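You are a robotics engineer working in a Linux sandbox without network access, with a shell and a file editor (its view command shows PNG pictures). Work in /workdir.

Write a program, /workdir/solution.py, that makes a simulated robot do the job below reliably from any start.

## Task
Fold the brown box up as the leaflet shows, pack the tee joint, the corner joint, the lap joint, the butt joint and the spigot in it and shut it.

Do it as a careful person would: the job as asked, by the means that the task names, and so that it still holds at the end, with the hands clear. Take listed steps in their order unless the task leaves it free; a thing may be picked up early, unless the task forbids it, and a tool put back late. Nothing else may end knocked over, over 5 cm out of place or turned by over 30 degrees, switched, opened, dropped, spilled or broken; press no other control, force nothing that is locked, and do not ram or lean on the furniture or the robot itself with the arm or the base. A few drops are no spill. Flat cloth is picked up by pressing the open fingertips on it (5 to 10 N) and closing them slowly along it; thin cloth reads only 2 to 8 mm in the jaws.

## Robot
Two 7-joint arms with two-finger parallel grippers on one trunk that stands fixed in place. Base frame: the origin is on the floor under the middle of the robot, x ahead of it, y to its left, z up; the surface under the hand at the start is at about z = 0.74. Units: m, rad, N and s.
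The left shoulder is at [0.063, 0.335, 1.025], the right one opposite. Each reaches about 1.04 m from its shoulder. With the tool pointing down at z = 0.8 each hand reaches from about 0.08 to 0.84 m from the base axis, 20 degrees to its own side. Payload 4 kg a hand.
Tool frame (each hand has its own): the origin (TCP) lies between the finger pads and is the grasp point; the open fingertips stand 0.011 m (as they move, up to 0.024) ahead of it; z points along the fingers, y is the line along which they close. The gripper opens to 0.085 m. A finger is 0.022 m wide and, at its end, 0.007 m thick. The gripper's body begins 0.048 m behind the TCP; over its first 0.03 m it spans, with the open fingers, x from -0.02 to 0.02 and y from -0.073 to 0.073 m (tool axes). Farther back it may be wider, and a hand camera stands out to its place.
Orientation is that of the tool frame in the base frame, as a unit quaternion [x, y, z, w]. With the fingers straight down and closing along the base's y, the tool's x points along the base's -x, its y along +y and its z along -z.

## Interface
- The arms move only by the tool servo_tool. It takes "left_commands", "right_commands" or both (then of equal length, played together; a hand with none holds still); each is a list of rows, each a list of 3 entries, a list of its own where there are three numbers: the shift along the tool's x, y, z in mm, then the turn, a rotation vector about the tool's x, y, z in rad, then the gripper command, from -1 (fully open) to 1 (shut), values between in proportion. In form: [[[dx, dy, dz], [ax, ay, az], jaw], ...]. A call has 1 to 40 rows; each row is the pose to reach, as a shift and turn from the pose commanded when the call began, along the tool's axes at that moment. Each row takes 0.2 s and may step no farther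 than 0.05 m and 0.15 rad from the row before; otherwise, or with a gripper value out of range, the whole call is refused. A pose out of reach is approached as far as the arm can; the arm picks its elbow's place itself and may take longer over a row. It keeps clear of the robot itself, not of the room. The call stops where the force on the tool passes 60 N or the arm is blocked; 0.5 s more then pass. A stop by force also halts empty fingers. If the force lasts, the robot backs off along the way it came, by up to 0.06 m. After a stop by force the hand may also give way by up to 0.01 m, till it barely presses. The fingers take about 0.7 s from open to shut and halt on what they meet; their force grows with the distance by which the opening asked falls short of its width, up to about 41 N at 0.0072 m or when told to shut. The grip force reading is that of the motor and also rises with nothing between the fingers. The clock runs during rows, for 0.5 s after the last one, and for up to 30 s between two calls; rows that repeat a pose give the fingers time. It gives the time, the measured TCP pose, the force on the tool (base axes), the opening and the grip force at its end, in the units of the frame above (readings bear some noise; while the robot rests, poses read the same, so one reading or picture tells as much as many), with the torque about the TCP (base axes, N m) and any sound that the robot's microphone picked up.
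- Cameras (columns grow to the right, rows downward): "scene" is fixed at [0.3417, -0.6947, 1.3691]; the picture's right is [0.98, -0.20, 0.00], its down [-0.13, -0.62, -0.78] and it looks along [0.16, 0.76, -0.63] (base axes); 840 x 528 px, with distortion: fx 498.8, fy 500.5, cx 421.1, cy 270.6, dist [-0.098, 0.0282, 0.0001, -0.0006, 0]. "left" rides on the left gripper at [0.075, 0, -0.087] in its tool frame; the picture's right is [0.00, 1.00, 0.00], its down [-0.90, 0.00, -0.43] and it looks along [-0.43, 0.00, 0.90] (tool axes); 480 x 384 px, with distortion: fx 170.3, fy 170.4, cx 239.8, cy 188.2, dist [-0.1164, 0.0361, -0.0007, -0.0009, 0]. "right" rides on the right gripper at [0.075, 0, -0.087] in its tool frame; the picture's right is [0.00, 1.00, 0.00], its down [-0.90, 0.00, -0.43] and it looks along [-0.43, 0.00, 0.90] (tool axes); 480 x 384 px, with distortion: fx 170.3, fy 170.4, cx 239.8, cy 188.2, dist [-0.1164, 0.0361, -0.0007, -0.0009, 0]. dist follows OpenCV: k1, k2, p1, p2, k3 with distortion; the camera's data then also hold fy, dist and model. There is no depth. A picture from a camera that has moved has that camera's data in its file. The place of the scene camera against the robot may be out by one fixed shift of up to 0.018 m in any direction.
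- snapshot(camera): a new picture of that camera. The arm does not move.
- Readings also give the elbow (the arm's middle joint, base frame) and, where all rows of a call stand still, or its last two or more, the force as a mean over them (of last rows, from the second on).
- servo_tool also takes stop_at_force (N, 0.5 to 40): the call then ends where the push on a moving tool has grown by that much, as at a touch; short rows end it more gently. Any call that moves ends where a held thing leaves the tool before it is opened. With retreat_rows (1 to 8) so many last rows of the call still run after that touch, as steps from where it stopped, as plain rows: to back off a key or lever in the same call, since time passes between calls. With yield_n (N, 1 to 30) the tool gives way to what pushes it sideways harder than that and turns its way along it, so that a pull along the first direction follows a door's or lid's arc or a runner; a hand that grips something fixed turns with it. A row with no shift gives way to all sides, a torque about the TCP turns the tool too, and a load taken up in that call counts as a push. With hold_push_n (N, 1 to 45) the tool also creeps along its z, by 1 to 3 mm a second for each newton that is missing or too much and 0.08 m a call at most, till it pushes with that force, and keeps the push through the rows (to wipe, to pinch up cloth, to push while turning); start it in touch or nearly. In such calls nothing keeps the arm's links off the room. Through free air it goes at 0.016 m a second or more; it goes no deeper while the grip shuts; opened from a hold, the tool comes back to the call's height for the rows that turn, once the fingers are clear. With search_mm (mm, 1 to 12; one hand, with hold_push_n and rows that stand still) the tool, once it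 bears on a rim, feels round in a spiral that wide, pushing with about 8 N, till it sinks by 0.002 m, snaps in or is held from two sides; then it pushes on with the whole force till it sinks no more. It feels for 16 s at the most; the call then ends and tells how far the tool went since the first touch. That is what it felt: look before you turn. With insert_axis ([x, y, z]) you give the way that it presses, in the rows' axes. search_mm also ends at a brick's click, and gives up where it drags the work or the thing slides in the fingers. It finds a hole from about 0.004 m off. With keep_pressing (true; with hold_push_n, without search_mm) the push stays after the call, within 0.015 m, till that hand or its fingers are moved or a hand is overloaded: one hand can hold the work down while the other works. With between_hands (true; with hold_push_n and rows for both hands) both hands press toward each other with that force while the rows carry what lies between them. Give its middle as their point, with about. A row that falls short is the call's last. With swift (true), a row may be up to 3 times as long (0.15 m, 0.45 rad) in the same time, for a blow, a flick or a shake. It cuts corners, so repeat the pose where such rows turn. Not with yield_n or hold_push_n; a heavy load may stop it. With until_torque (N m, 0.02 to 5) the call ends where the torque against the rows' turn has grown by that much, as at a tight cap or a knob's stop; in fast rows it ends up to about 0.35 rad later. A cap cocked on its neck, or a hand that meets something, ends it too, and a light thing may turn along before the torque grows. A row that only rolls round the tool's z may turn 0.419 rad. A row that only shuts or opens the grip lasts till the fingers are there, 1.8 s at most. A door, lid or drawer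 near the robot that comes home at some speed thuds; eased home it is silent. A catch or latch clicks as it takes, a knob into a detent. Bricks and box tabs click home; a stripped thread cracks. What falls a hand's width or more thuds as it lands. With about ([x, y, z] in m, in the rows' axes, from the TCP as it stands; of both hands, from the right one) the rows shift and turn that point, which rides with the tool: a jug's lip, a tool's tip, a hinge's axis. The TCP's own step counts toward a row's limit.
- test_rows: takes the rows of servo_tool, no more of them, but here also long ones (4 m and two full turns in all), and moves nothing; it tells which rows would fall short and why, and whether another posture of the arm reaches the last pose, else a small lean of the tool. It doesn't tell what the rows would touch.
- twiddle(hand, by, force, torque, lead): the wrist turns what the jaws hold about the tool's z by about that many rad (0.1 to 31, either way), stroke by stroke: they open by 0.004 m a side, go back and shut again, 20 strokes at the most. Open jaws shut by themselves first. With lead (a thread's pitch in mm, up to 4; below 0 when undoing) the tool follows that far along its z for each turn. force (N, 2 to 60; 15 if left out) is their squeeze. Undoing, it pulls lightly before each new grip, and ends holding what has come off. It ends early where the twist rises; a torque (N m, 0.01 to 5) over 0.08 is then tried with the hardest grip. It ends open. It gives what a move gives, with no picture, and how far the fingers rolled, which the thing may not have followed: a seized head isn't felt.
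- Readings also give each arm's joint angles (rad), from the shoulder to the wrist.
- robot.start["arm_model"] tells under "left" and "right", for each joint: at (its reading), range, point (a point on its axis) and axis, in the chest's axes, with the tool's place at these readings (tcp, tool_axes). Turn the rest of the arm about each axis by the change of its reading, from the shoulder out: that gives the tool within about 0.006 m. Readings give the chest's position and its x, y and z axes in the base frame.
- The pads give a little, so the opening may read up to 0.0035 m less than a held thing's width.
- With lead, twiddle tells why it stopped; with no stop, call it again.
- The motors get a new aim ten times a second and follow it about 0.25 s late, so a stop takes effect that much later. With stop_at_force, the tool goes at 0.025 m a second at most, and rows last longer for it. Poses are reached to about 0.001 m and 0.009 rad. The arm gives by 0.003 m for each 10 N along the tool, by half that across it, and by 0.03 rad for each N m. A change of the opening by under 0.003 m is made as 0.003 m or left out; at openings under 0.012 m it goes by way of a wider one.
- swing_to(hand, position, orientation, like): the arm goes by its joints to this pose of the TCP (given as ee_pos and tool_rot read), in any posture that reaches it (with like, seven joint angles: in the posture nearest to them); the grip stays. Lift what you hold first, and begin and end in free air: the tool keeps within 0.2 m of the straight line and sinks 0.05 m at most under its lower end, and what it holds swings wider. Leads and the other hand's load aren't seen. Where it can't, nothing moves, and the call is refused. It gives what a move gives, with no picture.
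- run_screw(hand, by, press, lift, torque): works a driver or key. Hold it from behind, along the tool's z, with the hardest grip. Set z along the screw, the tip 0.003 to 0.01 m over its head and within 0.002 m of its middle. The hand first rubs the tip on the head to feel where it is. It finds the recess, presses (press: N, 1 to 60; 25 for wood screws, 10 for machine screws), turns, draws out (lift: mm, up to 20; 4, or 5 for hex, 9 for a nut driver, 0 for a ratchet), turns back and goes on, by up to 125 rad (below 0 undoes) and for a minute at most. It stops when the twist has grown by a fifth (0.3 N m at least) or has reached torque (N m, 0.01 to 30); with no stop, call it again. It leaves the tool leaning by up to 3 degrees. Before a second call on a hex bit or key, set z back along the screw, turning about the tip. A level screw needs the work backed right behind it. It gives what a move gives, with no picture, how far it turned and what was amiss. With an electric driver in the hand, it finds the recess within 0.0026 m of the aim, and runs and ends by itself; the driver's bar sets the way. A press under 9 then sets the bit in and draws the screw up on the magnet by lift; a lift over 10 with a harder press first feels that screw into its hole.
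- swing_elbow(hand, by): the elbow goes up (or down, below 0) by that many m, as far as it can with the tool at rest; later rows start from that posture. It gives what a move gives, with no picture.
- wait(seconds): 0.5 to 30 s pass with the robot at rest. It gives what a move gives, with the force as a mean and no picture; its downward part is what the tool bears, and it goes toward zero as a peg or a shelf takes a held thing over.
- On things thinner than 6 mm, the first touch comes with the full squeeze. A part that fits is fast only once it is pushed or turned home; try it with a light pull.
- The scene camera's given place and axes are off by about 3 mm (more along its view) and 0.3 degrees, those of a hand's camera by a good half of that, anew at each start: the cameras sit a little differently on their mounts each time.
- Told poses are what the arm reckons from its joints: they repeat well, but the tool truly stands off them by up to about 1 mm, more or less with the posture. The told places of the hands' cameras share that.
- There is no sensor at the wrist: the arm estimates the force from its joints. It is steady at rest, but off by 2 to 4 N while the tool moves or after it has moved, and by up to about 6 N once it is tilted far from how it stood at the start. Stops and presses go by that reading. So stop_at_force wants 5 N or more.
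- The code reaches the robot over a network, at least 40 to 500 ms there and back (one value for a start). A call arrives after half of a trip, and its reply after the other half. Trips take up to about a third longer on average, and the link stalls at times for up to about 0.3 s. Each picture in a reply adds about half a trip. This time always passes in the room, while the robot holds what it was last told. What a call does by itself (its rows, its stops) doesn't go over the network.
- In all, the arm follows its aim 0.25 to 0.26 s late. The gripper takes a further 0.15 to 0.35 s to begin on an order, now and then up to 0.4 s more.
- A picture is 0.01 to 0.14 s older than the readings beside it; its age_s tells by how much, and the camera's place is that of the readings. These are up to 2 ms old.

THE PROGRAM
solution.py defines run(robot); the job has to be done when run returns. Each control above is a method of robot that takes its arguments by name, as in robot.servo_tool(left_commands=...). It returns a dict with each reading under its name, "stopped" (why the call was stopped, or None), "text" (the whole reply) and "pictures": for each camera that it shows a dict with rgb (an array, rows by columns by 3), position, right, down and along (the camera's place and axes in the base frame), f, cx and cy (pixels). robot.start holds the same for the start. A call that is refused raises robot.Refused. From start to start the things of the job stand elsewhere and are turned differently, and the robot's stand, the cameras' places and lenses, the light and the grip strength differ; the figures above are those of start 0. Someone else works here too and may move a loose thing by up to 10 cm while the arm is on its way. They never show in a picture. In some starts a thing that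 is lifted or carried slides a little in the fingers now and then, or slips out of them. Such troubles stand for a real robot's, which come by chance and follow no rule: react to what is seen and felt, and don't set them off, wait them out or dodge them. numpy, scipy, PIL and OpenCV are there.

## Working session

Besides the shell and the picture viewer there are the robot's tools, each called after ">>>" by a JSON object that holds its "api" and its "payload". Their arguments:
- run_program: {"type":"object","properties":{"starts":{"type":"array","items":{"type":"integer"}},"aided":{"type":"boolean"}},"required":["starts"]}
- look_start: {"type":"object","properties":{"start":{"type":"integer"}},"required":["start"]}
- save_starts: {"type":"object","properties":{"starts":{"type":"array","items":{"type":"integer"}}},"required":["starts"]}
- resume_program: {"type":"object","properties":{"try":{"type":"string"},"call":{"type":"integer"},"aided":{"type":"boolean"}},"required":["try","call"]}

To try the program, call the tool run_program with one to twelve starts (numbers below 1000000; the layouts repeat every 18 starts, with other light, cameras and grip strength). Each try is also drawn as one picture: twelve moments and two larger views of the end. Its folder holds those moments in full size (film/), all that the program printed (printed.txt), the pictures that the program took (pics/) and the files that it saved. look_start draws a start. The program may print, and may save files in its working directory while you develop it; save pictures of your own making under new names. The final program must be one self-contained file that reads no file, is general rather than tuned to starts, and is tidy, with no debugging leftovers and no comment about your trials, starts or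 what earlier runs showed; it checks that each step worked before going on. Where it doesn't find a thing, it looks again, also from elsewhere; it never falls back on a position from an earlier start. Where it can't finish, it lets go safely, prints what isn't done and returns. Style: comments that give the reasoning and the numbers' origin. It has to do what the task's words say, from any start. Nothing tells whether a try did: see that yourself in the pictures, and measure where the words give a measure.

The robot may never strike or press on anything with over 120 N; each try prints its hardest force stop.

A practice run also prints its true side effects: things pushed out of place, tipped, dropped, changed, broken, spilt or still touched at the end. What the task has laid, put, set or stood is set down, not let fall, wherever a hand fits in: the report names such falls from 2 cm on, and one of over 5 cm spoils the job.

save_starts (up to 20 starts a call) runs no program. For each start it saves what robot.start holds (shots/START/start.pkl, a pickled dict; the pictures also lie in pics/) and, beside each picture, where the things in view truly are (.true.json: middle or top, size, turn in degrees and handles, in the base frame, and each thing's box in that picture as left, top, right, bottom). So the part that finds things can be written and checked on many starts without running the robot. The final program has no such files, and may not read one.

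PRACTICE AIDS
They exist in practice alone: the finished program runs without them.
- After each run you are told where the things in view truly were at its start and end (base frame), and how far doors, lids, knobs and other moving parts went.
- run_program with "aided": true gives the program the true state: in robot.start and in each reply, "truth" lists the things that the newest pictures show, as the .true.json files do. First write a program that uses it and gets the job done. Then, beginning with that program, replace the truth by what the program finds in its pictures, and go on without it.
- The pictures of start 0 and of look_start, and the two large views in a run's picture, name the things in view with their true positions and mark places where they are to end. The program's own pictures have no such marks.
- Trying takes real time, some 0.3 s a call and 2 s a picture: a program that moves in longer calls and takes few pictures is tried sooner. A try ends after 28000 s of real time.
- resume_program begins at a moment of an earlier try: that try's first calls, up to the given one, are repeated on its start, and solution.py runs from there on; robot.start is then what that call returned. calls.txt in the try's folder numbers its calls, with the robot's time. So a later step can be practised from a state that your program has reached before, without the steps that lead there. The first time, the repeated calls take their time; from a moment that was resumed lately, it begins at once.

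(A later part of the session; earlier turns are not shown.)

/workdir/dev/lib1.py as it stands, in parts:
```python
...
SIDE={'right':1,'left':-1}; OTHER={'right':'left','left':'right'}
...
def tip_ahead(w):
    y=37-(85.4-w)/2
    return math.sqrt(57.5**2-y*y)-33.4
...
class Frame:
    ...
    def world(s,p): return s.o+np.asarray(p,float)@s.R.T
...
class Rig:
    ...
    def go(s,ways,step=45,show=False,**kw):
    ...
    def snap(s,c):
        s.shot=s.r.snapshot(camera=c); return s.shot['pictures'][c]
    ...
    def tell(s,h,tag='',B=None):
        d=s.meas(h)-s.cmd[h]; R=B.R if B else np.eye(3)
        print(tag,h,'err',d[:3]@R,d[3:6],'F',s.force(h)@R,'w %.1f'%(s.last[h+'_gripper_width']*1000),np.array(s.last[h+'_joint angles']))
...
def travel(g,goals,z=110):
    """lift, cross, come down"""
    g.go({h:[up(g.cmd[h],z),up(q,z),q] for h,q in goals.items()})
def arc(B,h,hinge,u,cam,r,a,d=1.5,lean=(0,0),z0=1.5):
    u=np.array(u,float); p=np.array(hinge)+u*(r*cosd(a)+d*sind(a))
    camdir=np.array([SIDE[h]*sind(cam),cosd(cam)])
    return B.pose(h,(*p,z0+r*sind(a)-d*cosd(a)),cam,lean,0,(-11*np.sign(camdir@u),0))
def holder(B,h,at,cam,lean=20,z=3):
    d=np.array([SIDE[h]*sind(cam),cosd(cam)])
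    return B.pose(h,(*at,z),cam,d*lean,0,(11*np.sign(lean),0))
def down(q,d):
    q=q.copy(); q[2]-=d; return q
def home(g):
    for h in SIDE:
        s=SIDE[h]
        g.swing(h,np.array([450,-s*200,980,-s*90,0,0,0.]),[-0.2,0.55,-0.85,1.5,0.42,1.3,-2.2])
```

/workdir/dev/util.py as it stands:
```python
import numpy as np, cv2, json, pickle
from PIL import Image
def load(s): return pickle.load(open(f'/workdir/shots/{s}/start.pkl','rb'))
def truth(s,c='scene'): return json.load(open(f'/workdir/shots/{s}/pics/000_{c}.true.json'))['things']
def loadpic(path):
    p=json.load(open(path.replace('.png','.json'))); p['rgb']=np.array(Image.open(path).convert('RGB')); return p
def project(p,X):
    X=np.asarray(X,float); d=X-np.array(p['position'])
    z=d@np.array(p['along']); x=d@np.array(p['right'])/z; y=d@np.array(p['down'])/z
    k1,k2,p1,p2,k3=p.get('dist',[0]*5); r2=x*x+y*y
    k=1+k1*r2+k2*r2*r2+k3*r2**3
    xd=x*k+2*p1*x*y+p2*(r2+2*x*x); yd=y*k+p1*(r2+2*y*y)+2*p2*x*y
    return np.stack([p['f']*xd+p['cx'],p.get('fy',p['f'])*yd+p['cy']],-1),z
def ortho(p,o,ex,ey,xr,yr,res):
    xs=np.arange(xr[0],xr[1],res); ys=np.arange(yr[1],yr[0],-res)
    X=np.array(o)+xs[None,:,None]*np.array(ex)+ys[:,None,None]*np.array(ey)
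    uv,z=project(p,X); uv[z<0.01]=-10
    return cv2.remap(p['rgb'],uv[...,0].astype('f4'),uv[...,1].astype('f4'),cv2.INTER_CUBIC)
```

View /workdir/start0/pics/000_scene.png

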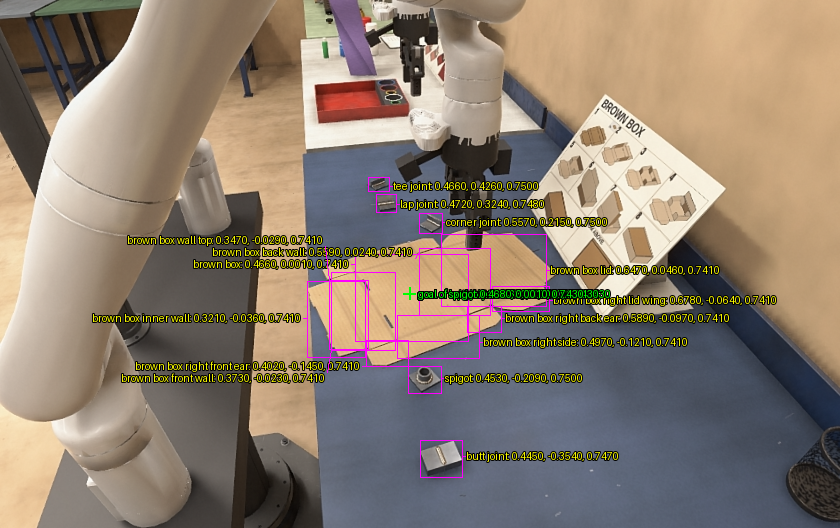

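```bash
cd /workdir; ls runs/010_start6 runs/010_start6/*; cat runs/010_start6/printed.txt | head -50; python3 -c "
import json
for t in json.load(open('shots/5/pics/000_scene.true.json'))['things']: print(t)
"
```

```text
runs/010_start6/calls.txt
runs/010_start6/film.png
runs/010_start6/printed.txt
runs/010_start6/solution.py

runs/010_start6:
calls.txt
film
film.png
pics
printed.txt
solution.py

runs/010_start6/film:
00_0s.png
01_29s.png
02_35s.png
03_47s.png
04_59s.png
05_70s.png
06_76s.png
07_91s.png
08_112s.png
09_124s.png
10_131s.png
11_142s.png

runs/010_start6/pics:
054_left.json
054_left.png
056_right.json
056_right.png
059_right.json
059_right.png
061_right.json
061_right.png
065_right.json
065_right.png
067_right.json
067_right.png
070_right.json
070_right.png
072_right.json
072_right.png
076_right.json
076_right.png
079_right.json
079_right.png
082_right.json
082_right.png
084_right.json
084_right.png
086_right.json
086_right.png
089_right.json
089_right.png
091_right.json
091_right.png
push right err [7.6 0.9 2.2] [ 0.  -0.2  0.7] F [10.8 -3.   6.9] w 0.0 [ 0.1  1.1 -0.6  1.2  0.6  1.  -2. ]
120 right err [-0.1 -0.1 -0.4] [0.3 0.  0.3] F [ 2.1 -0.2 -0.5] w 0.0 [ 0.1  1.  -0.6  1.2  0.6  1.1 -2.1]
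bent t=91 [0.402, -0.042, 0.742] -76.0 0 {'right back ear': 81.6, 'left back ear': 81.7, 'right side': 62.6}
rest t=92 [0.402, -0.042, 0.742] -76.0 0 {'right back ear': 81.6, 'left back ear': 81.7, 'right side': 62.6}
3 cycles t=99 [0.402, -0.042, 0.742] -76.0 0 {'right back ear': 81.6, 'left back ear': 81.6, 'right side': 62.6}
120 right err [-0.  -0.4 -0.3] [ 0.3 -0.   0.3] F [ 1.  -1.3  0. ] w 0.0 [ 0.1  1.  -0.6  1.2  0.6  1.1 -2.1]
bent t=101 [0.402, -0.042, 0.742] -76.0 0 {'right back ear': 81.6, 'left back ear': 81.6, 'right side': 62.6}
120 right err [ 0.1 -0.5 -0.1] [0.3 0.  0.3] F [ 0.7 -1.4  0.3] w 0.0 [ 0.1  1.  -0.6  1.2  0.6  1.1 -2.1]
dwell t=113 [0.402, -0.042, 0.742] -76.0 0 {'right back ear': 81.6, 'left back ear': 81.6, 'right side': 62.6}
180 right err [0.  0.3 0.2] [ 0.3 -0.   0.2] F [2.  0.4 3.6] w 0.0 [ 0.2  1.1 -0.6  1.2  0.6  1.1 -2.1]
bent t=116 [0.402, -0.042, 0.742] -76.0 0 {'right back ear': 81.6, 'left back ear': 81.6, 'right side': 62.6}
180 t=118 [0.402, -0.042, 0.742] -76.0 0 {'right back ear': 81.6, 'left back ear': 81.6, 'right side': 62.6}
180 right err [ 0.7 -0.3  9.6] [ 0.3 -0.2  0.1] F [ 1.2 -7.3 15.3] w 0.0 [ 0.2  1.1 -0.6  1.2  0.6  1.1 -2.1]
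bent t=120 [0.402, -0.042, 0.742] -76.0 0 {'right back ear': 81.6, 'left back ear': 81.6, 'right side': 62.6}
180 pressed t=126 [0.402, -0.042, 0.742] -76.0 0 {'right back ear': 81.6, 'left back ear': 81.6, 'right side': 62.6}
70 right err [ 0.5  0.2 -0.3] [0.3 0.  0.3] F [-1.7 -1.3  0.6] w 0.0 [ 0.1  1.  -0.6  1.2  0.6  1.1 -2.1]
pushed back t=130 [0.402, -0.042, 0.742] -76.0 0 {'right back ear': 81.6, 'left back ear': 81.6, 'right side': 62.6}
rest t=131 [0.402, -0.042, 0.742] -76.0 0 {'right back ear': 81.6, 'left back ear': 81.6, 'right side': 62.6}
40 right err [ 0.4 -0.5 -0.4] [0.3 0.  0.3] F [ 0.3 -1.9  3. ] w 0.0 [ 0.1  1.  -0.6  1.2  0.6  1.1 -2.1]
pushed back t=134 [0.402, -0.042, 0.742] -76.0 0 {'right back ear': 81.6, 'left back ear': 81.6, 'right side': 62.6}
rest t=136 [0.402, -0.042, 0.742] -76.0 0 {'right back ear': 81.6, 'left back ear': 81.6, 'right side': 62.6}
0 right err [0.  0.5 0.1] [0.3 0.  0.3] F [ 0.6 -0.9  1.3] w 0.0 [ 0.1  1.1 -0.6  1.2  0.6  1.1 -2.1]
pushed back t=139 [0.402, -0.042, 0.742] -76.0 0 {'right back ear': 81.6, 'left back ear': 81.6, 'right side': 62.6}
rest t=142 [0.402, -0.042, 0.742] -76.0 0 {'right back ear': 81.6, 'left back ear': 81.6, 'right side': 62.6}
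140.342520236969
{'name': 'brown box', 'centre': [0.494, -0.084, 0.741], 'size': [0.203, 0.143, 0.003], 'yaw': -95.0, 'tilt': 0, 'foot_top_z': [0.74, 0.743], 'box': [378, 252, 497, 343]}
{'name': 'tee joint', 'centre': [0.483, 0.125, 0.75], 'size': [0.04, 0.04, 0.02], 'yaw': -62.0, 'tilt': 0, 'foot_top_z': [0.74, 0.76], 'box': [310, 285, 338, 314]}
{'name': 'brown box inside', 'top': [0.496, -0.084, 0.743], 'size': [0.176, 0.106], 'yaw': -95.0}
{'name': 'corner joint', 'centre': [0.379, 0.106, 0.75], 'size': [0.04, 0.032, 0.02], 'yaw': -17.0, 'tilt': 0, 'foot_top_z': [0.74, 0.76], 'box': [317, 343, 343, 370]}
{'name': 'lap joint', 'centre': [0.58, 0.348, 0.748], 'size': [0.04, 0.048, 0.016], 'yaw': 3.0, 'tilt': 0, 'foot_top_z': [0.74, 0.756], 'box': [195, 233, 223, 256]}
{'name': 'butt joint', 'centre': [0.395, -0.307, 0.747], 'size': [0.032, 0.05, 0.015], 'yaw': -33.0, 'tilt': 0, 'foot_top_z': [0.74, 0.755], 'box': [543, 339, 577, 370]}
{'name': 'spigot', 'centre': [0.644, -0.4, 0.75], 'size': [0.038, 0.038, 0.02], 'yaw': -117.0, 'tilt': 0, 'foot_top_z': [0.74, 0.76], 'box': [593, 209, 608, 227]}
{'name': 'brown box right back ear', 'centre': [0.578, -0.218, 0.741], 'handles': [[0.598, -0.215, 0.741]], 'moves': 'turns', 'axis': [-0.09, -1.0, 0.0], 'pivot': [0.551, -0.216, 0.741], 'now': 0.0, 'shut_open': [90.0, 0.0], 'box': [498, 238, 523, 270]}
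{'name': 'brown box right side', 'centre': [0.483, -0.209, 0.741], 'moves': 'turns', 'axis': [-1.0, 0.09, 0.0], 'pivot': [0.485, -0.185, 0.741], 'now': 0.0, 'shut_open': [90.0, 0.0], 'box': [489, 266, 522, 344]}
{'name': 'brown box left side', 'centre': [0.506, 0.041, 0.741], 'moves': 'turns', 'axis': [1.0, -0.09, 0.0], 'pivot': [0.503, 0.017, 0.741], 'now': 0.0, 'shut_open': [90.0, 0.0], 'box': [352, 250, 388, 327]}
{'name': 'brown box left back ear', 'centre': [0.6, 0.032, 0.741], 'handles': [[0.62, 0.021, 0.741]], 'moves': 'turns', 'axis': [-0.09, -1.0, 0.0], 'pivot': [0.574, 0.035, 0.741], 'now': 0.0, 'shut_open': [90.0, 0.0], 'box': [364, 223, 390, 254]}
{'name': 'brown box right lid wing', 'centre': [0.672, -0.216, 0.741], 'handles': [[0.682, -0.231, 0.741]], 'moves': 'turns', 'axis': [-1.0, 0.09, 0.0], 'pivot': [0.671, -0.198, 0.741], 'now': 0.0, 'shut_open': [90.0, 0.0], 'box': [497, 175, 524, 236]}
{'name': 'brown box left front ear', 'centre': [0.409, 0.05, 0.741], 'handles': [[0.385, 0.042, 0.741]], 'moves': 'turns', 'axis': [0.09, 1.0, 0.0], 'pivot': [0.438, 0.048, 0.741], 'now': -0.0, 'shut_open': [90.0, 0.0], 'box': [350, 324, 377, 360]}
{'name': 'brown box right front ear', 'centre': [0.386, -0.2, 0.741], 'handles': [[0.363, -0.194, 0.741]], 'moves': 'turns', 'axis': [0.09, 1.0, 0.0], 'pivot': [0.415, -0.204, 0.741], 'now': -0.0, 'shut_open': [90.0, 0.0], 'box': [487, 341, 515, 376]}
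{'name': 'brown box left lid wing', 'centre': [0.693, 0.013, 0.741], 'handles': [[0.705, 0.026, 0.741]], 'moves': 'turns', 'axis': [1.0, -0.09, 0.0], 'pivot': [0.689, -0.005, 0.741], 'now': 0.0, 'shut_open': [90.0, 0.0], 'box': [377, 163, 403, 223]}
{'name': 'brown box back wall', 'centre': [0.59, -0.093, 0.741], 'moves': 'turns', 'axis': [-0.09, -1.0, 0.0], 'pivot': [0.566, -0.091, 0.741], 'now': -0.0, 'shut_open': [90.0, 0.0], 'box': [388, 226, 499, 265]}
```

```bash
cd /workdir; ls pics | head -50; ls /tmp/*.png 2>/dev/null | head -40
```

```text
/tmp/a.png
/tmp/b.png
/tmp/m0.png
/tmp/m1.png
/tmp/m2.png
```

View /workdir/runs/010_start6/film/05_70s.png

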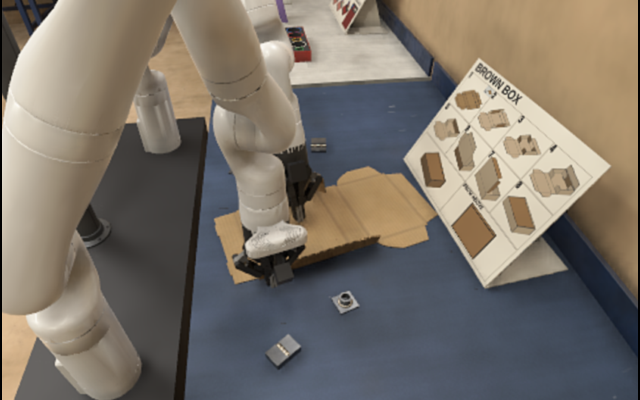

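```bash
cd /workdir; python3 -c "
from PIL import Image
ims=[Image.open(f'shots/{s}/pics/000_scene.png').convert('RGB').resize((420,264)) for s in range(18)]
W=Image.new('RGB',(420*4,264*5))
for i,im in enumerate(ims): W.paste(im,(420*(i%4),264*(i//4)))
W.save('/tmp/all.png')
"
```

```text
(no output)
```

View /tmp/all.png

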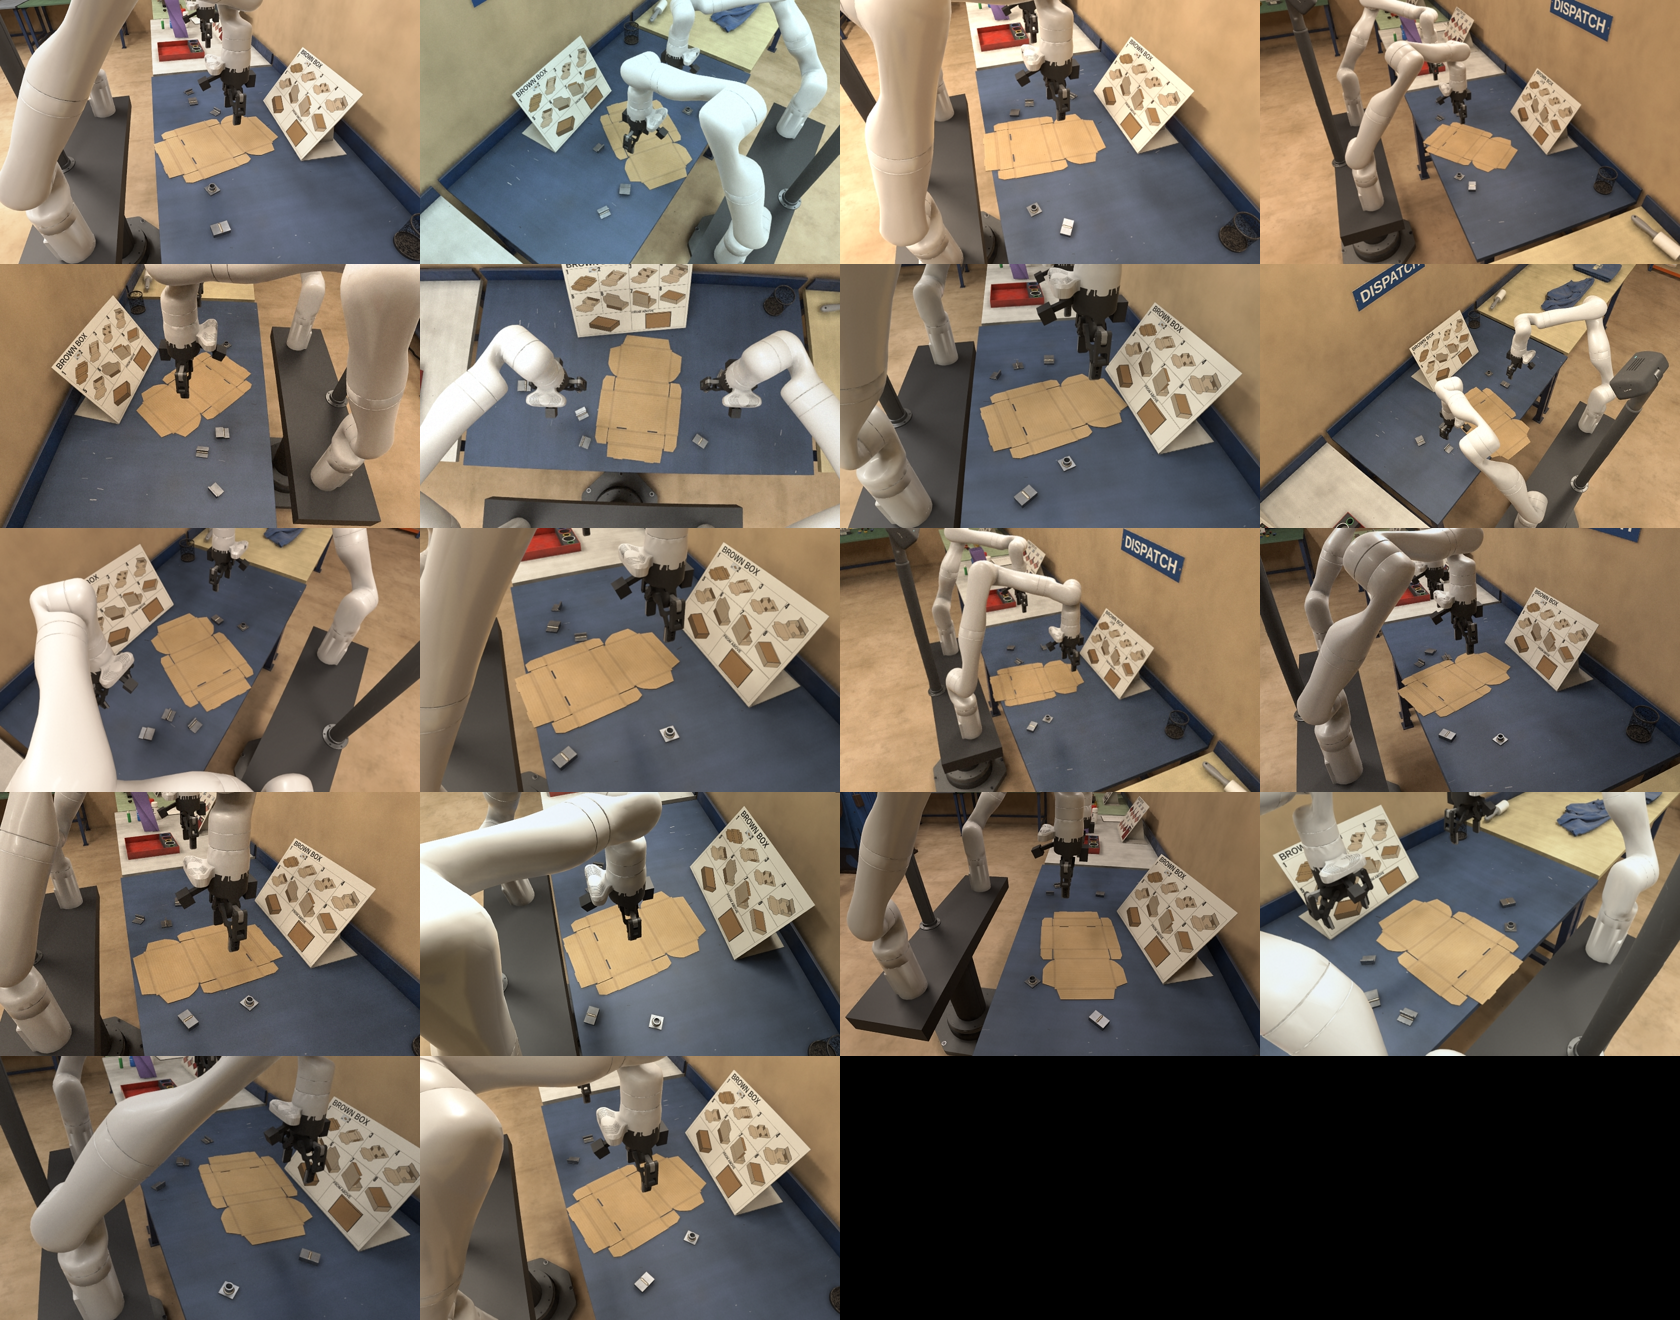

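```bash
cd /workdir/dev; cat > e4.py <<'EOF'
def run(robot):
    t0=time.time()
    g=Rig(robot); B=Frame(401.5,-42,14.1)
    h='right'; o='left'; s=1
    hold=holder(B,o,(-25,195),90)
    A=lambda r,a,d=1.5: arc(B,h,(97,195),(s,0),90,r,a,d)
    travel(g,{o:down(hold,-8),h:down(A(47,0),-6)})
    r=27
    g.go({o:[down(hold,14)]*2,h:[down(A(45,0),2),down(A(r,0),1)]},step=5); g.tell(h,'push',B); g.tell(o,'hold',B)
    for a in (3,8,16,30):
        g.go({h:[A(r,a)]}); g.tell(h,a,B)
    g.go({h:[A(30,a) for a in range(38,121,8)]+[A(33,120)]}); g.tell(h,120,B)
    def wing(tag):
        for c in (o,h,'scene'):
            g.snap(c); T={t['name']:t for t in g.shot['truth']}
            if 'brown box right lid wing' in T:
                print(tag,c,T['brown box right lid wing']['now']); return T['brown box right lid wing']['now']
        print(tag,'unseen'); return 0
    if wing('bent')<20: return
    back=lambda top:[A(33,a) for a in range(top,39,-20)]
    fwd=lambda top:[A(33,a) for a in range(40,top+1,20)]
    g.go({h:[A(44,100),A(48,70),A(48,40)]}); wing('rest')
    g.go({h:(fwd(120)+back(120))*3}); wing('3 cycles')
    g.go({h:fwd(120)}); g.tell(h,120,B); g.last=robot.wait(seconds=10); g.tell(h,120,B); g.go({h:back(120)}); wing('dwell')
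    g.go({h:fwd(180)}); g.tell(h,180,B); wing('bent'); g.go({h:back(180)}); wing('180')
    g.go({h:fwd(180)+[down(A(33,180),10)]}); g.tell(h,180,B); wing('bent'); g.last=robot.wait(seconds=3); g.go({h:back(180)}); wing('180 pressed')
    I=lambda a: arc(B,h,(97,195),(s,0),90,33,a,-1.5)+np.r_[B.R@[-22,0,0],0,0,0,0]
    g.go({h:[A(60,60),A(60,120),I(120)]})
    for a1 in (70,40,0):
        g.go({h:[I(a) for a in range(120,a1-1,-10)]}); g.tell(h,a1,B); wing('pushed back')
        g.go({h:[I(a) for a in range(a1,121,20)]+[I(120)]}); wing('rest')
    print(time.time()-t0)
EOF
cat lib1.py e4.py > ../solution.py
```

```text
(no output)
```

>>> {"api": "resume_program", "payload": {"try": "009_start6", "call": 37, "aided": true}}

```text
start 6: the program ran to its end; ended at 145 s after 38 calls; force stops 0; side effects: sample box lid is still touched; picture: runs/011_start6/film.png
truly, at the start (base frame, m): brown box middle [0.401, -0.042, 0.741], turned -76.0 degrees; tee joint middle [0.351, 0.233, 0.75], turned -83.0 degrees; brown box inside top [0.403, -0.041, 0.743], turned -76.0 degrees; corner joint middle [0.262, 0.182, 0.75], turned -115.0 degrees; lap joint middle [0.478, 0.251, 0.748], turned -7.0 degrees; butt joint middle [0.336, -0.331, 0.747], turned -54.0 degrees; spigot middle [0.455, -0.247, 0.75], turned -162.0 degrees; brown box left lid wing middle [0.557, 0.116, 0.741], turned to 0.0 degrees (shut 90.0, open 0.0); brown box left back ear middle [0.463, 0.103, 0.741], turned to 0.0 degrees (shut 90.0, open 0.0); brown box left side middle [0.371, 0.08, 0.741], turned to 0.0 degrees (shut 90.0, open 0.0); brown box lid middle [0.582, 0.003, 0.741], turned to -0.0 degrees (shut 90.0, open 0.0); brown box back wall middle [0.494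, -0.019, 0.741], turned to -0.0 degrees (shut 90.0, open 0.0); brown box lid flap middle [0.665, 0.024, 0.741], turned to 0.0 degrees (shut 90.0, open 0.0); brown box right side middle [0.432, -0.164, 0.741], turned to 0.0 degrees (shut 90.0, open 0.0); brown box right back ear middle [0.524, -0.14, 0.741], turned to 0.0 degrees (shut 90.0, open 0.0); brown box right front ear middle [0.337, -0.187, 0.741], turned to -0.0 degrees (shut 90.0, open 0.0)
truly, at the end (base frame, m): brown box middle [0.402, -0.042, 0.742], turned -76.0 degrees; tee joint middle [0.351, 0.233, 0.75], turned -83.0 degrees; brown box inside top [0.404, -0.042, 0.743], turned -76.0 degrees; corner joint middle [0.262, 0.182, 0.75], turned -115.0 degrees; lap joint middle [0.478, 0.251, 0.748], turned -7.0 degrees; butt joint middle [0.336, -0.331, 0.747], turned -54.0 degrees; spigot middle [0.455, -0.247, 0.75], turned -162.0 degrees; brown box lid middle [0.583, 0.003, 0.741], turned to 0.1 degrees (shut 90.0, open 0.0); brown box right lid wing middle [0.613, -0.105, 0.751], turned to 31.9 degrees (shut 90.0, open 0.0); brown box lid flap middle [0.666, 0.024, 0.742], turned to 0.3 degrees (shut 90.0, open 0.0); brown box left lid wing middle [0.558, 0.116, 0.742], turned to 0.2 degrees (shut 90.0, open 0.0); brown box back wall middle [0.495, -0.019, 0.742], turned to -0.1 degrees (shut 90.0, open 0.0); brown box right back ear middle [0.494, -0.111, 0.775], turned to 81.6 degrees (shut 90.0, open 0.0); brown box left back ear middle [0.451, 0.061, 0.775], turned to 81.6 degrees (shut 90.0, open 0.0); leaflet middle [0.8, -0.039, 0.873], turned -85.0 degrees; brown box right side middle [0.43, -0.151, 0.763], turned to 62.6 degrees (shut 90.0, open 0.0)
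truly, parts that move: brown box left lid wing turns from 90 (shut) to 0 (open) degrees: 0 at the start, 0 to 0.2 on the way, 0.2 at the end; brown box left back ear turns from 90 (shut) to 0 (open) degrees: 0 at the start, 0 to 81.7 on the way, 81.6 at the end; brown box left side turns from 90 (shut) to 0 (open) degrees: 0 at the start, 0 to 63.2 on the way, 63.2 at the end; brown box lid turns from 90 (shut) to 0 (open) degrees: -0 at the start, -0 to 0.1 on the way, 0.1 at the end; brown box back wall turns from 90 (shut) to 0 (open) degrees: -0 at the start, -0.1 to -0 on the way, -0.1 at the end; brown box lid flap turns from 90 (shut) to 0 (open) degrees: 0 at the start, 0 to 0.3 on the way, 0.3 at the end; brown box right side turns from 90 (shut) to 0 (open) degrees: 0 at the start, 0 to 62.6 on the way, 62.6 at the end; brown box right back ear turns from 90 (shut) to 0 (open) degrees: 0 at the start, 0 to 81.6 on the way, 81.6 at the end
push right err [11.4  0.5  1.3] [-0.1 -0.2  1.2] F [13.7 -1.9  4.3] w 0.0 [ 0.1  1.1 -0.6  1.2  0.6  1.  -2.1]
hold left err [ 0.3  0.  14.3] [-0.2 -0.3 -0.1] F [-7.8 -5.8 23.7] w 0.0 [ 0.3  0.9 -0.1  1.5 -0.4  0.6 -1.9]
3 right err [11.4  0.6 -1.1] [-0.2 -0.2  1.2] F [13.2  0.3 -0.1] w 0.0 [ 0.1  1.1 -0.6  1.2  0.6  1.  -2.1]
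8 right err [11.3  0.8 -1.7] [-0.2 -0.2  1.2] F [12.2  0.6 -1.3] w 0.0 [ 0.1  1.1 -0.6  1.2  0.6  1.  -2.1]
16 right err [11.3  0.5 -1.4] [-0.3 -0.2  1.3] F [12.4  2.6 -1.4] w 0.0 [ 0.1  1.1 -0.6  1.2  0.6  1.1 -2.1]
30 right err [12.8  0.3 -2.2] [-0.3 -0.2  1.4] F [14.4  1.  -1.7] w 0.0 [ 0.1  1.1 -0.6  1.2  0.6  1.1 -2.1]
120 right err [ 3.6 -1.2 -1.9] [0.2 0.2 0.6] F [ 4.7 -0.5  0.4] w 0.0 [ 0.1  1.  -0.6  1.2  0.6  1.1 -2.1]
bent left 113.6
rest left 57.0
3 cycles left 60.1
120 right err [ 1.2 -0.1  0.9] [ 0.3 -0.1  0.4] F [ 3.  -2.   2.9] w 0.0 [ 0.1  1.  -0.6  1.2  0.6  1.1 -2.1]
120 right err [ 0.8 -0.   0.6] [ 0.3 -0.   0.3] F [ 2.9 -1.1  2.1] w 0.0 [ 0.1  1.  -0.6  1.2  0.6  1.1 -2.1]
dwell left 68.9
180 right err [ 0.1 -0.   4.2] [ 0.3 -0.1  0.1] F [ 2.3 -2.   9.2] w 0.0 [ 0.2  1.1 -0.6  1.2  0.6  1.1 -2.1]
bent left 172.0
180 left 90.1
180 right err [ 0.5  0.3 13.7] [ 0.4 -0.1 -0.1] F [ 3.  -8.7 25.9] w 0.0 [ 0.2  1.1 -0.6  1.2  0.6  1.1 -2.1]
bent left 172.0
180 pressed left 101.0
70 right err [ 0.6  0.2 -0.2] [ 0.3 -0.   0.2] F [-0.1  0.9  0.3] w 0.0 [ 0.1  1.  -0.6  1.2  0.6  1.1 -2.1]
pushed back left 67.5
rest left 81.3
40 right err [ 0.7  0.4 -0.1] [ 0.3 -0.   0.2] F [ 0.3 -1.4  3. ] w 0.0 [ 0.1  1.  -0.6  1.2  0.6  1.1 -2.1]
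pushed back left 38.4
rest left 70.4
0 right err [1.7 0.3 0.1] [0.3 0.  0.3] F [0.2 1.2 1.9] w 0.0 [ 0.1  1.1 -0.6  1.2  0.6  1.  -2.1]
pushed back left 0.3
rest left 31.9
166.73114132881165
```

```bash
cd /workdir/dev; python3 -c "
import json,numpy as np
from util import *
P=json.load(open('poses.json'))
for s in range(18):
    T={}
    for c in ('scene','left','right'):
        T.update({t['name']:t for t in truth(s,c)})
    b=P[str(s)] if isinstance(P,dict) else P[s]
    h=np.radians(b[3]+90); c=np.array(b[:2])+0.059*np.array([np.cos(h),np.sin(h)])
    L=T.get('leaflet',{})
    print(s,np.round(b,3),'leaf',L.get('centre'),L.get('yaw'),[(n[:3],int(1000*np.linalg.norm(np.array(T[n]['centre'][:2])-c))) for n in ('tee joint','corner joint','lap joint','butt joint','spigot') if n in T])
"
```

```text
0 [ 4.660e-01  1.000e-03  7.410e-01 -1.324e+00] leaf None None [('tee', 366), ('cor', 179), ('lap', 264), ('but', 414), ('spi', 269)]
1 [0.611 0.029 0.741 0.966] leaf None None [('tee', 361), ('cor', 155), ('lap', 255), ('but', 350), ('spi', 293)]
2 [ 0.386  0.041  0.741 -1.643] leaf None None [('tee', 327), ('cor', 195), ('lap', 142), ('but', 432), ('spi', 343)]
3 [ 0.551 -0.069  0.741 -2.433] leaf None None [('tee', 198), ('cor', 374), ('lap', 211), ('but', 391), ('spi', 317)]
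4 [ 0.473 -0.056  0.741 -0.747] leaf None None [('tee', 258), ('cor', 391), ('lap', 198), ('but', 317), ('spi', 309)]
5 [ 0.494 -0.084  0.741 -1.666] leaf None None [('tee', 150), ('cor', 175), ('lap', 382), ('but', 299), ('spi', 403)]
6 [ 0.401 -0.042  0.741 -1.325] leaf None None [('tee', 222), ('cor', 216), ('lap', 245), ('but', 354), ('spi', 269)]
7 [ 0.562 -0.051  0.741  1.329] leaf None None [('tee', 184), ('cor', 222), ('lap', 322), ('but', 306), ('spi', 353)]
8 [ 0.472 -0.032  0.741 -2.087] leaf None None [('tee', 187), ('cor', 200), ('lap', 282), ('but', 306), ('spi', 322)]
9 [ 0.379  0.058  0.741 -1.419] leaf None None [('tee', 131), ('cor', 321), ('lap', 207), ('but', 310), ('spi', 354)]
10 [ 0.384 -0.107  0.741 -1.668] leaf None None [('tee', 126), ('cor', 281), ('lap', 269), ('but', 368), ('spi', 339)]
11 [ 0.48  -0.043  0.741 -1.277] leaf None None [('tee', 149), ('cor', 141), ('lap', 207), ('but', 340), ('spi', 415)]
12 [ 0.584 -0.164  0.741  1.63 ] leaf None None [('tee', 218), ('cor', 329), ('lap', 294), ('but', 334), ('spi', 279)]
13 [ 0.368  0.04   0.741 -1.409] leaf None None [('tee', 301), ('cor', 214), ('lap', 191), ('but', 309), ('spi', 344)]
14 [ 0.578 -0.008  0.741 -3.016] leaf None None [('tee', 365), ('cor', 307), ('lap', 293), ('but', 425), ('spi', 334)]
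15 [ 0.39  -0.037  0.741 -1.554] leaf None None [('tee', 197), ('cor', 229), ('lap', 229), ('but', 341), ('spi', 256)]
16 [ 5.790e-01 -3.000e-03  7.410e-01  3.018e+00] leaf [0.829, -0.206, 0.873] -92.0 [('tee', 249), ('cor', 294), ('lap', 211), ('but', 435), ('spi', 503)]
17 [ 0.518 -0.052  0.741 -1.332] leaf None None [('tee', 302), ('cor', 234), ('lap', 273), ('but', 329), ('spi', 287)]
```

```bash
cd /workdir/dev; cat > orthoall.py <<'EOF'
from util import *
import sys
W=[]
for s in range(18):
    p=loadpic(f'/workdir/shots/{s}/pics/000_scene.png')
    im=ortho(p,(0,0,0.741),(0,-1,0),(1,0,0),(-0.6,0.6),(0.1,1.0),1/300.)
    im=np.ascontiguousarray(im[:270,:360])
    for x in np.arange(0.2,1.0,0.1):
        r=int((1-x)*300); cv2.line(im,(0,r),(8,r),(255,255,0),1); cv2.line(im,(176,r),(184,r),(255,0,0),1); cv2.putText(im,'%.1f'%x,(9,r+4),0,0.35,(255,255,0))
    cv2.putText(im,str(s),(320,20),0,0.6,(255,0,0),2)
    W.append(im)
W+= [W[0]*0]*2
Image.fromarray(np.vstack([np.hstack(W[i:i+5]) for i in range(0,20,5)])).save('/tmp/a.png')
EOF
python3 orthoall.py
```

```text
(no output)
```

View /tmp/a.png

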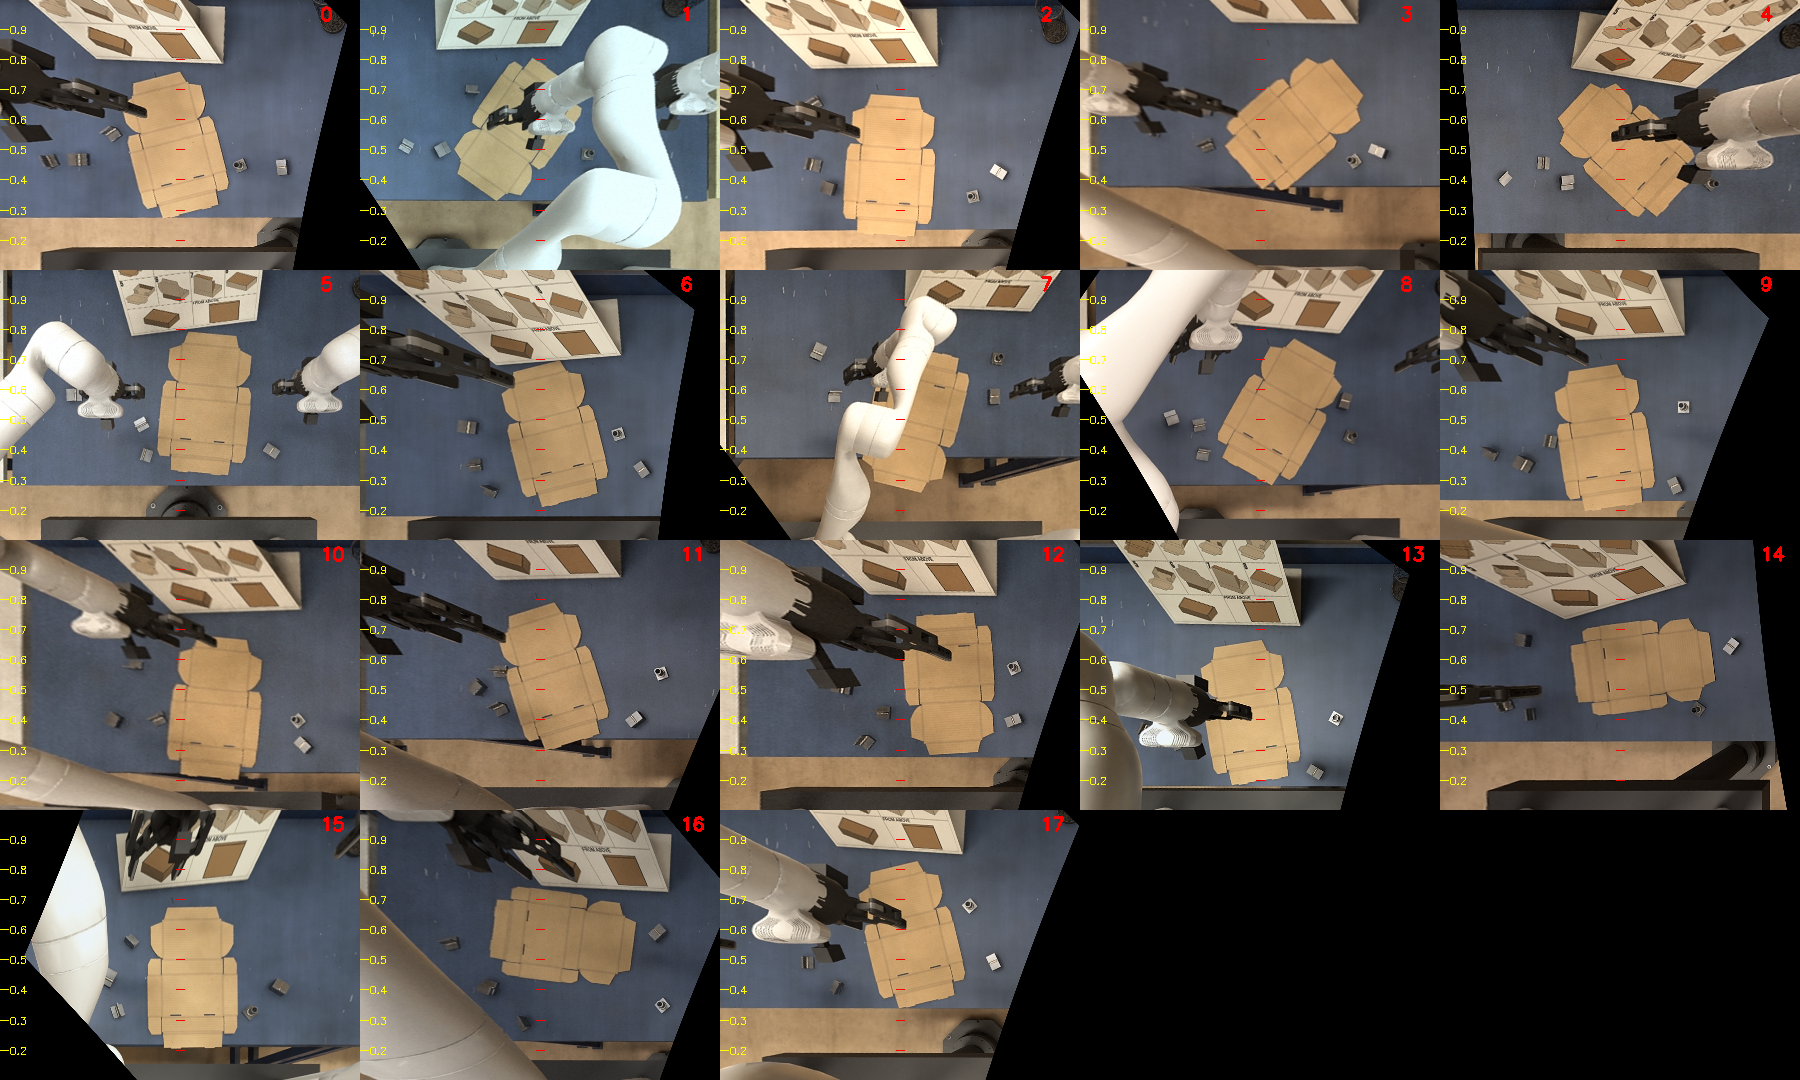

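```bash
cd /workdir/dev; cat > e5.py <<'EOF'
def run(robot):
    t0=time.time()
    g=Rig(robot); B=Frame(578,-8,-82.8)
    for h in SIDE: g.tell(h,'start'); print(g.cmd[h])
    h='right'
    home(g)
    c=B.world((0,40,3))
    W=Frame(0,0,0)
    def P(x,y,yaw,z):
        return np.array([x,y,743+tip_ahead(85)+z,yaw,0,0,85.])
    g.go({h:[P(c[0],c[1],-130,60),P(c[0],c[1],-130,5)],'left':[np.array([450,350,980,90,0,0,85.])]})
    g.go({h:[P(c[0],c[1],-130,-5)]*2},step=5); g.tell(h,'press')
    g.go({h:[P(c[0]-40,c[1]+10,-110,-5)]},step=20); g.tell(h,'moved'); g.truth('20')
    g.go({h:[P(c[0]-100,c[1]+10,-85,-5)]},step=20); g.tell(h,'moved'); g.truth('45')
    g.go({h:[P(450,-30,-47.2,-5)]},step=20); g.tell(h,'moved'); g.truth('83')
    g.go({h:[P(450,-30,-47.2,100)]}); g.truth('off')
    print(time.time()-t0)
EOF
cat lib1.py e5.py > ../solution.py
```

```text
(no output)
```

>>> {"api": "run_program", "payload": {"starts": [14], "aided": true}}

```text
start 14: the program ran to its end; ended at 39 s after 12 calls; force stops 0; side effects: none; picture: runs/012_start14/film.png
truly, at the start (base frame, m): brown box middle [0.578, -0.008, 0.741], turned -173.0 degrees; tee joint middle [0.452, 0.393, 0.75], turned 24.0 degrees; brown box inside top [0.578, -0.01, 0.743], turned -173.0 degrees; corner joint middle [0.422, 0.314, 0.75], turned -174.0 degrees; lap joint middle [0.671, 0.33, 0.748], turned 171.0 degrees; butt joint middle [0.648, -0.369, 0.747], turned 52.0 degrees; spigot middle [0.438, -0.251, 0.75], turned -126.0 degrees; brown box inner wall middle [0.559, 0.141, 0.741], turned to -0.0 degrees (shut 90.0, open 0.0); brown box right back ear middle [0.465, -0.118, 0.741], turned to 0.0 degrees (shut 90.0, open 0.0); brown box back wall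 middle [0.59, -0.103, 0.741], turned to -0.0 degrees (shut 90.0, open 0.0); brown box wall top middle [0.562, 0.114, 0.741], turned to -0.0 degrees (shut 90.0, open 0.0); brown box right lid wing middle [0.487, -0.21, 0.741], turned to 0.0 degrees (shut 90.0, open 0.0); brown box lid middle [0.601, -0.193, 0.741], turned to 0.0 degrees (shut 90.0, open 0.0); brown box front wall middle [0.566, 0.087, 0.741], turned to -0.0 degrees (shut 90.0, open 0.0); brown box right side middle [0.453, -0.024, 0.741], turned to 0.0 degrees (shut 90.0, open 0.0); brown box left front ear middle [0.69, 0.104, 0.741], turned to -0.0 degrees (shut 90.0, open 0.0)
truly, at the end (base frame, m): brown box middle [0.576, -0.007, 0.741], turned -173.0 degrees; tee joint middle [0.452, 0.393, 0.75], turned 24.0 degrees; brown box inside top [0.577, -0.009, 0.743], turned -173.0 degrees; corner joint middle [0.422, 0.314, 0.75], turned -174.0 degrees; lap joint middle [0.671, 0.33, 0.748], turned 171.0 degrees; butt joint middle [0.648, -0.369, 0.747], turned 52.0 degrees; spigot middle [0.438, -0.251, 0.75], turned -126.0 degrees; brown box right side middle [0.452, -0.023, 0.742], turned to 0.0 degrees (shut 90.0, open 0.0); brown box right back ear middle [0.464, -0.118, 0.742], turned to 0.0 degrees (shut 90.0, open 0.0); brown box right front ear middle [0.439, 0.073, 0.742], turned to 0.0 degrees (shut 90.0, open 0.0); brown box back wall middle [0.588, -0.102, 0.742], turned to 0.0 degrees (shut 90.0, open 0.0); brown box front wall middle [0.564, 0.088, 0.742], turned to 0.0 degrees (shut 90.0, open 0.0); brown box right lid wing middle [0.486, -0.21, 0.742], turned to 0.0 degrees (shut 90.0, open 0.0); brown box wall top middle [0.561, 0.115, 0.742], turned to -0.0 degrees (shut 90.0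, open 0.0); brown box inner wall middle [0.557, 0.141, 0.742], turned to -0.0 degrees (shut 90.0, open 0.0); brown box lid middle [0.6, -0.192, 0.742], turned to -0.0 degrees (shut 90.0, open 0.0)
truly, parts that move: brown box inner wall turns from 90 (shut) to 0 (open) degrees: -0 at the start, -0 to -0 on the way, -0 at the end; brown box right back ear turns from 90 (shut) to 0 (open) degrees: 0 at the start, 0 to 0 on the way, 0 at the end; brown box back wall turns from 90 (shut) to 0 (open) degrees: -0 at the start, -0 to -0 on the way, 0 at the end; brown box wall top turns from 90 (shut) to 0 (open) degrees: -0 at the start, -0 to -0 on the way, -0 at the end; brown box right lid wing turns from 90 (shut) to 0 (open) degrees: 0 at the start, 0 to 0 on the way, 0 at the end; brown box lid turns from 90 (shut) to 0 (open) degrees: 0 at the start, 0 to 0 on the way, -0 at the end; brown box front wall turns from 90 (shut) to 0 (open) degrees: -0 at the start, -0 to -0 on the way, 0 at the end; brown box right side turns from 90 (shut) to 0 (open) degrees: 0 at the start, 0 to 0 on the way, 0 at the end
start right err [0. 0. 0.] [0. 0. 0.] F [0. 0. 0.] w 85.0 [ 0.1  0.6 -0.6  1.2  0.3  1.4  2.5]
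[ 528.5 -127.6 1027.4  180.    -0.1   -0.    85. ]
start left err [0. 0. 0.] [0. 0. 0.] F [0. 0. 0.] w 85.0 [-0.4  0.6 -0.8  1.4  0.5  1.3  2.7]
[ 555.5  291.   975.9 -180.    -0.    -0.    85. ]
press right err [ 0.5 -0.   5.3] [ 0.1 -0.1 -0. ] F [-0.5 -1.   8.9] w 85.4 [ 0.4  1.  -0.1  1.3  0.1  0.9 -2.8]
moved right err [ 3.8 -0.4  4.7] [-0.1 -0.8  0.1] F [ 3.2 -0.4  7.5] w 86.6 [ 0.5  0.9 -0.2  1.4  0.2  0.8 -2.6]
20 t=34 [0.578, -0.008, 0.741] -173.0 0 {}
EXTRA {'stopped in row 3 (right hand)': 'the held thing left the tool; the commanded pose is now the measured one'}
STOP stopped in row 3 (right hand): the held thing left the tool; the commanded pose is now the measured one
moved right err [0. 0. 0.] [0. 0. 0.] F [ 2.2 -0.2  2.1] w 85.4 [ 0.5  0.9 -0.2  1.5  0.3  0.7 -2.4]
45 t=35 [0.577, -0.008, 0.741] -173.0 0 {}
moved right err [ 4.5 -0.8  4.5] [-0.6 -0.8 -0.8] F [ 5.8 -1.  10.1] w 85.4 [ 0.4  0.9 -0.4  1.7  0.5  0.7 -1.9]
83 t=38 [0.576, -0.007, 0.741] -173.0 0 {}
off t=39 [0.576, -0.007, 0.741] -173.0 0 {}
64.9933180809021
```

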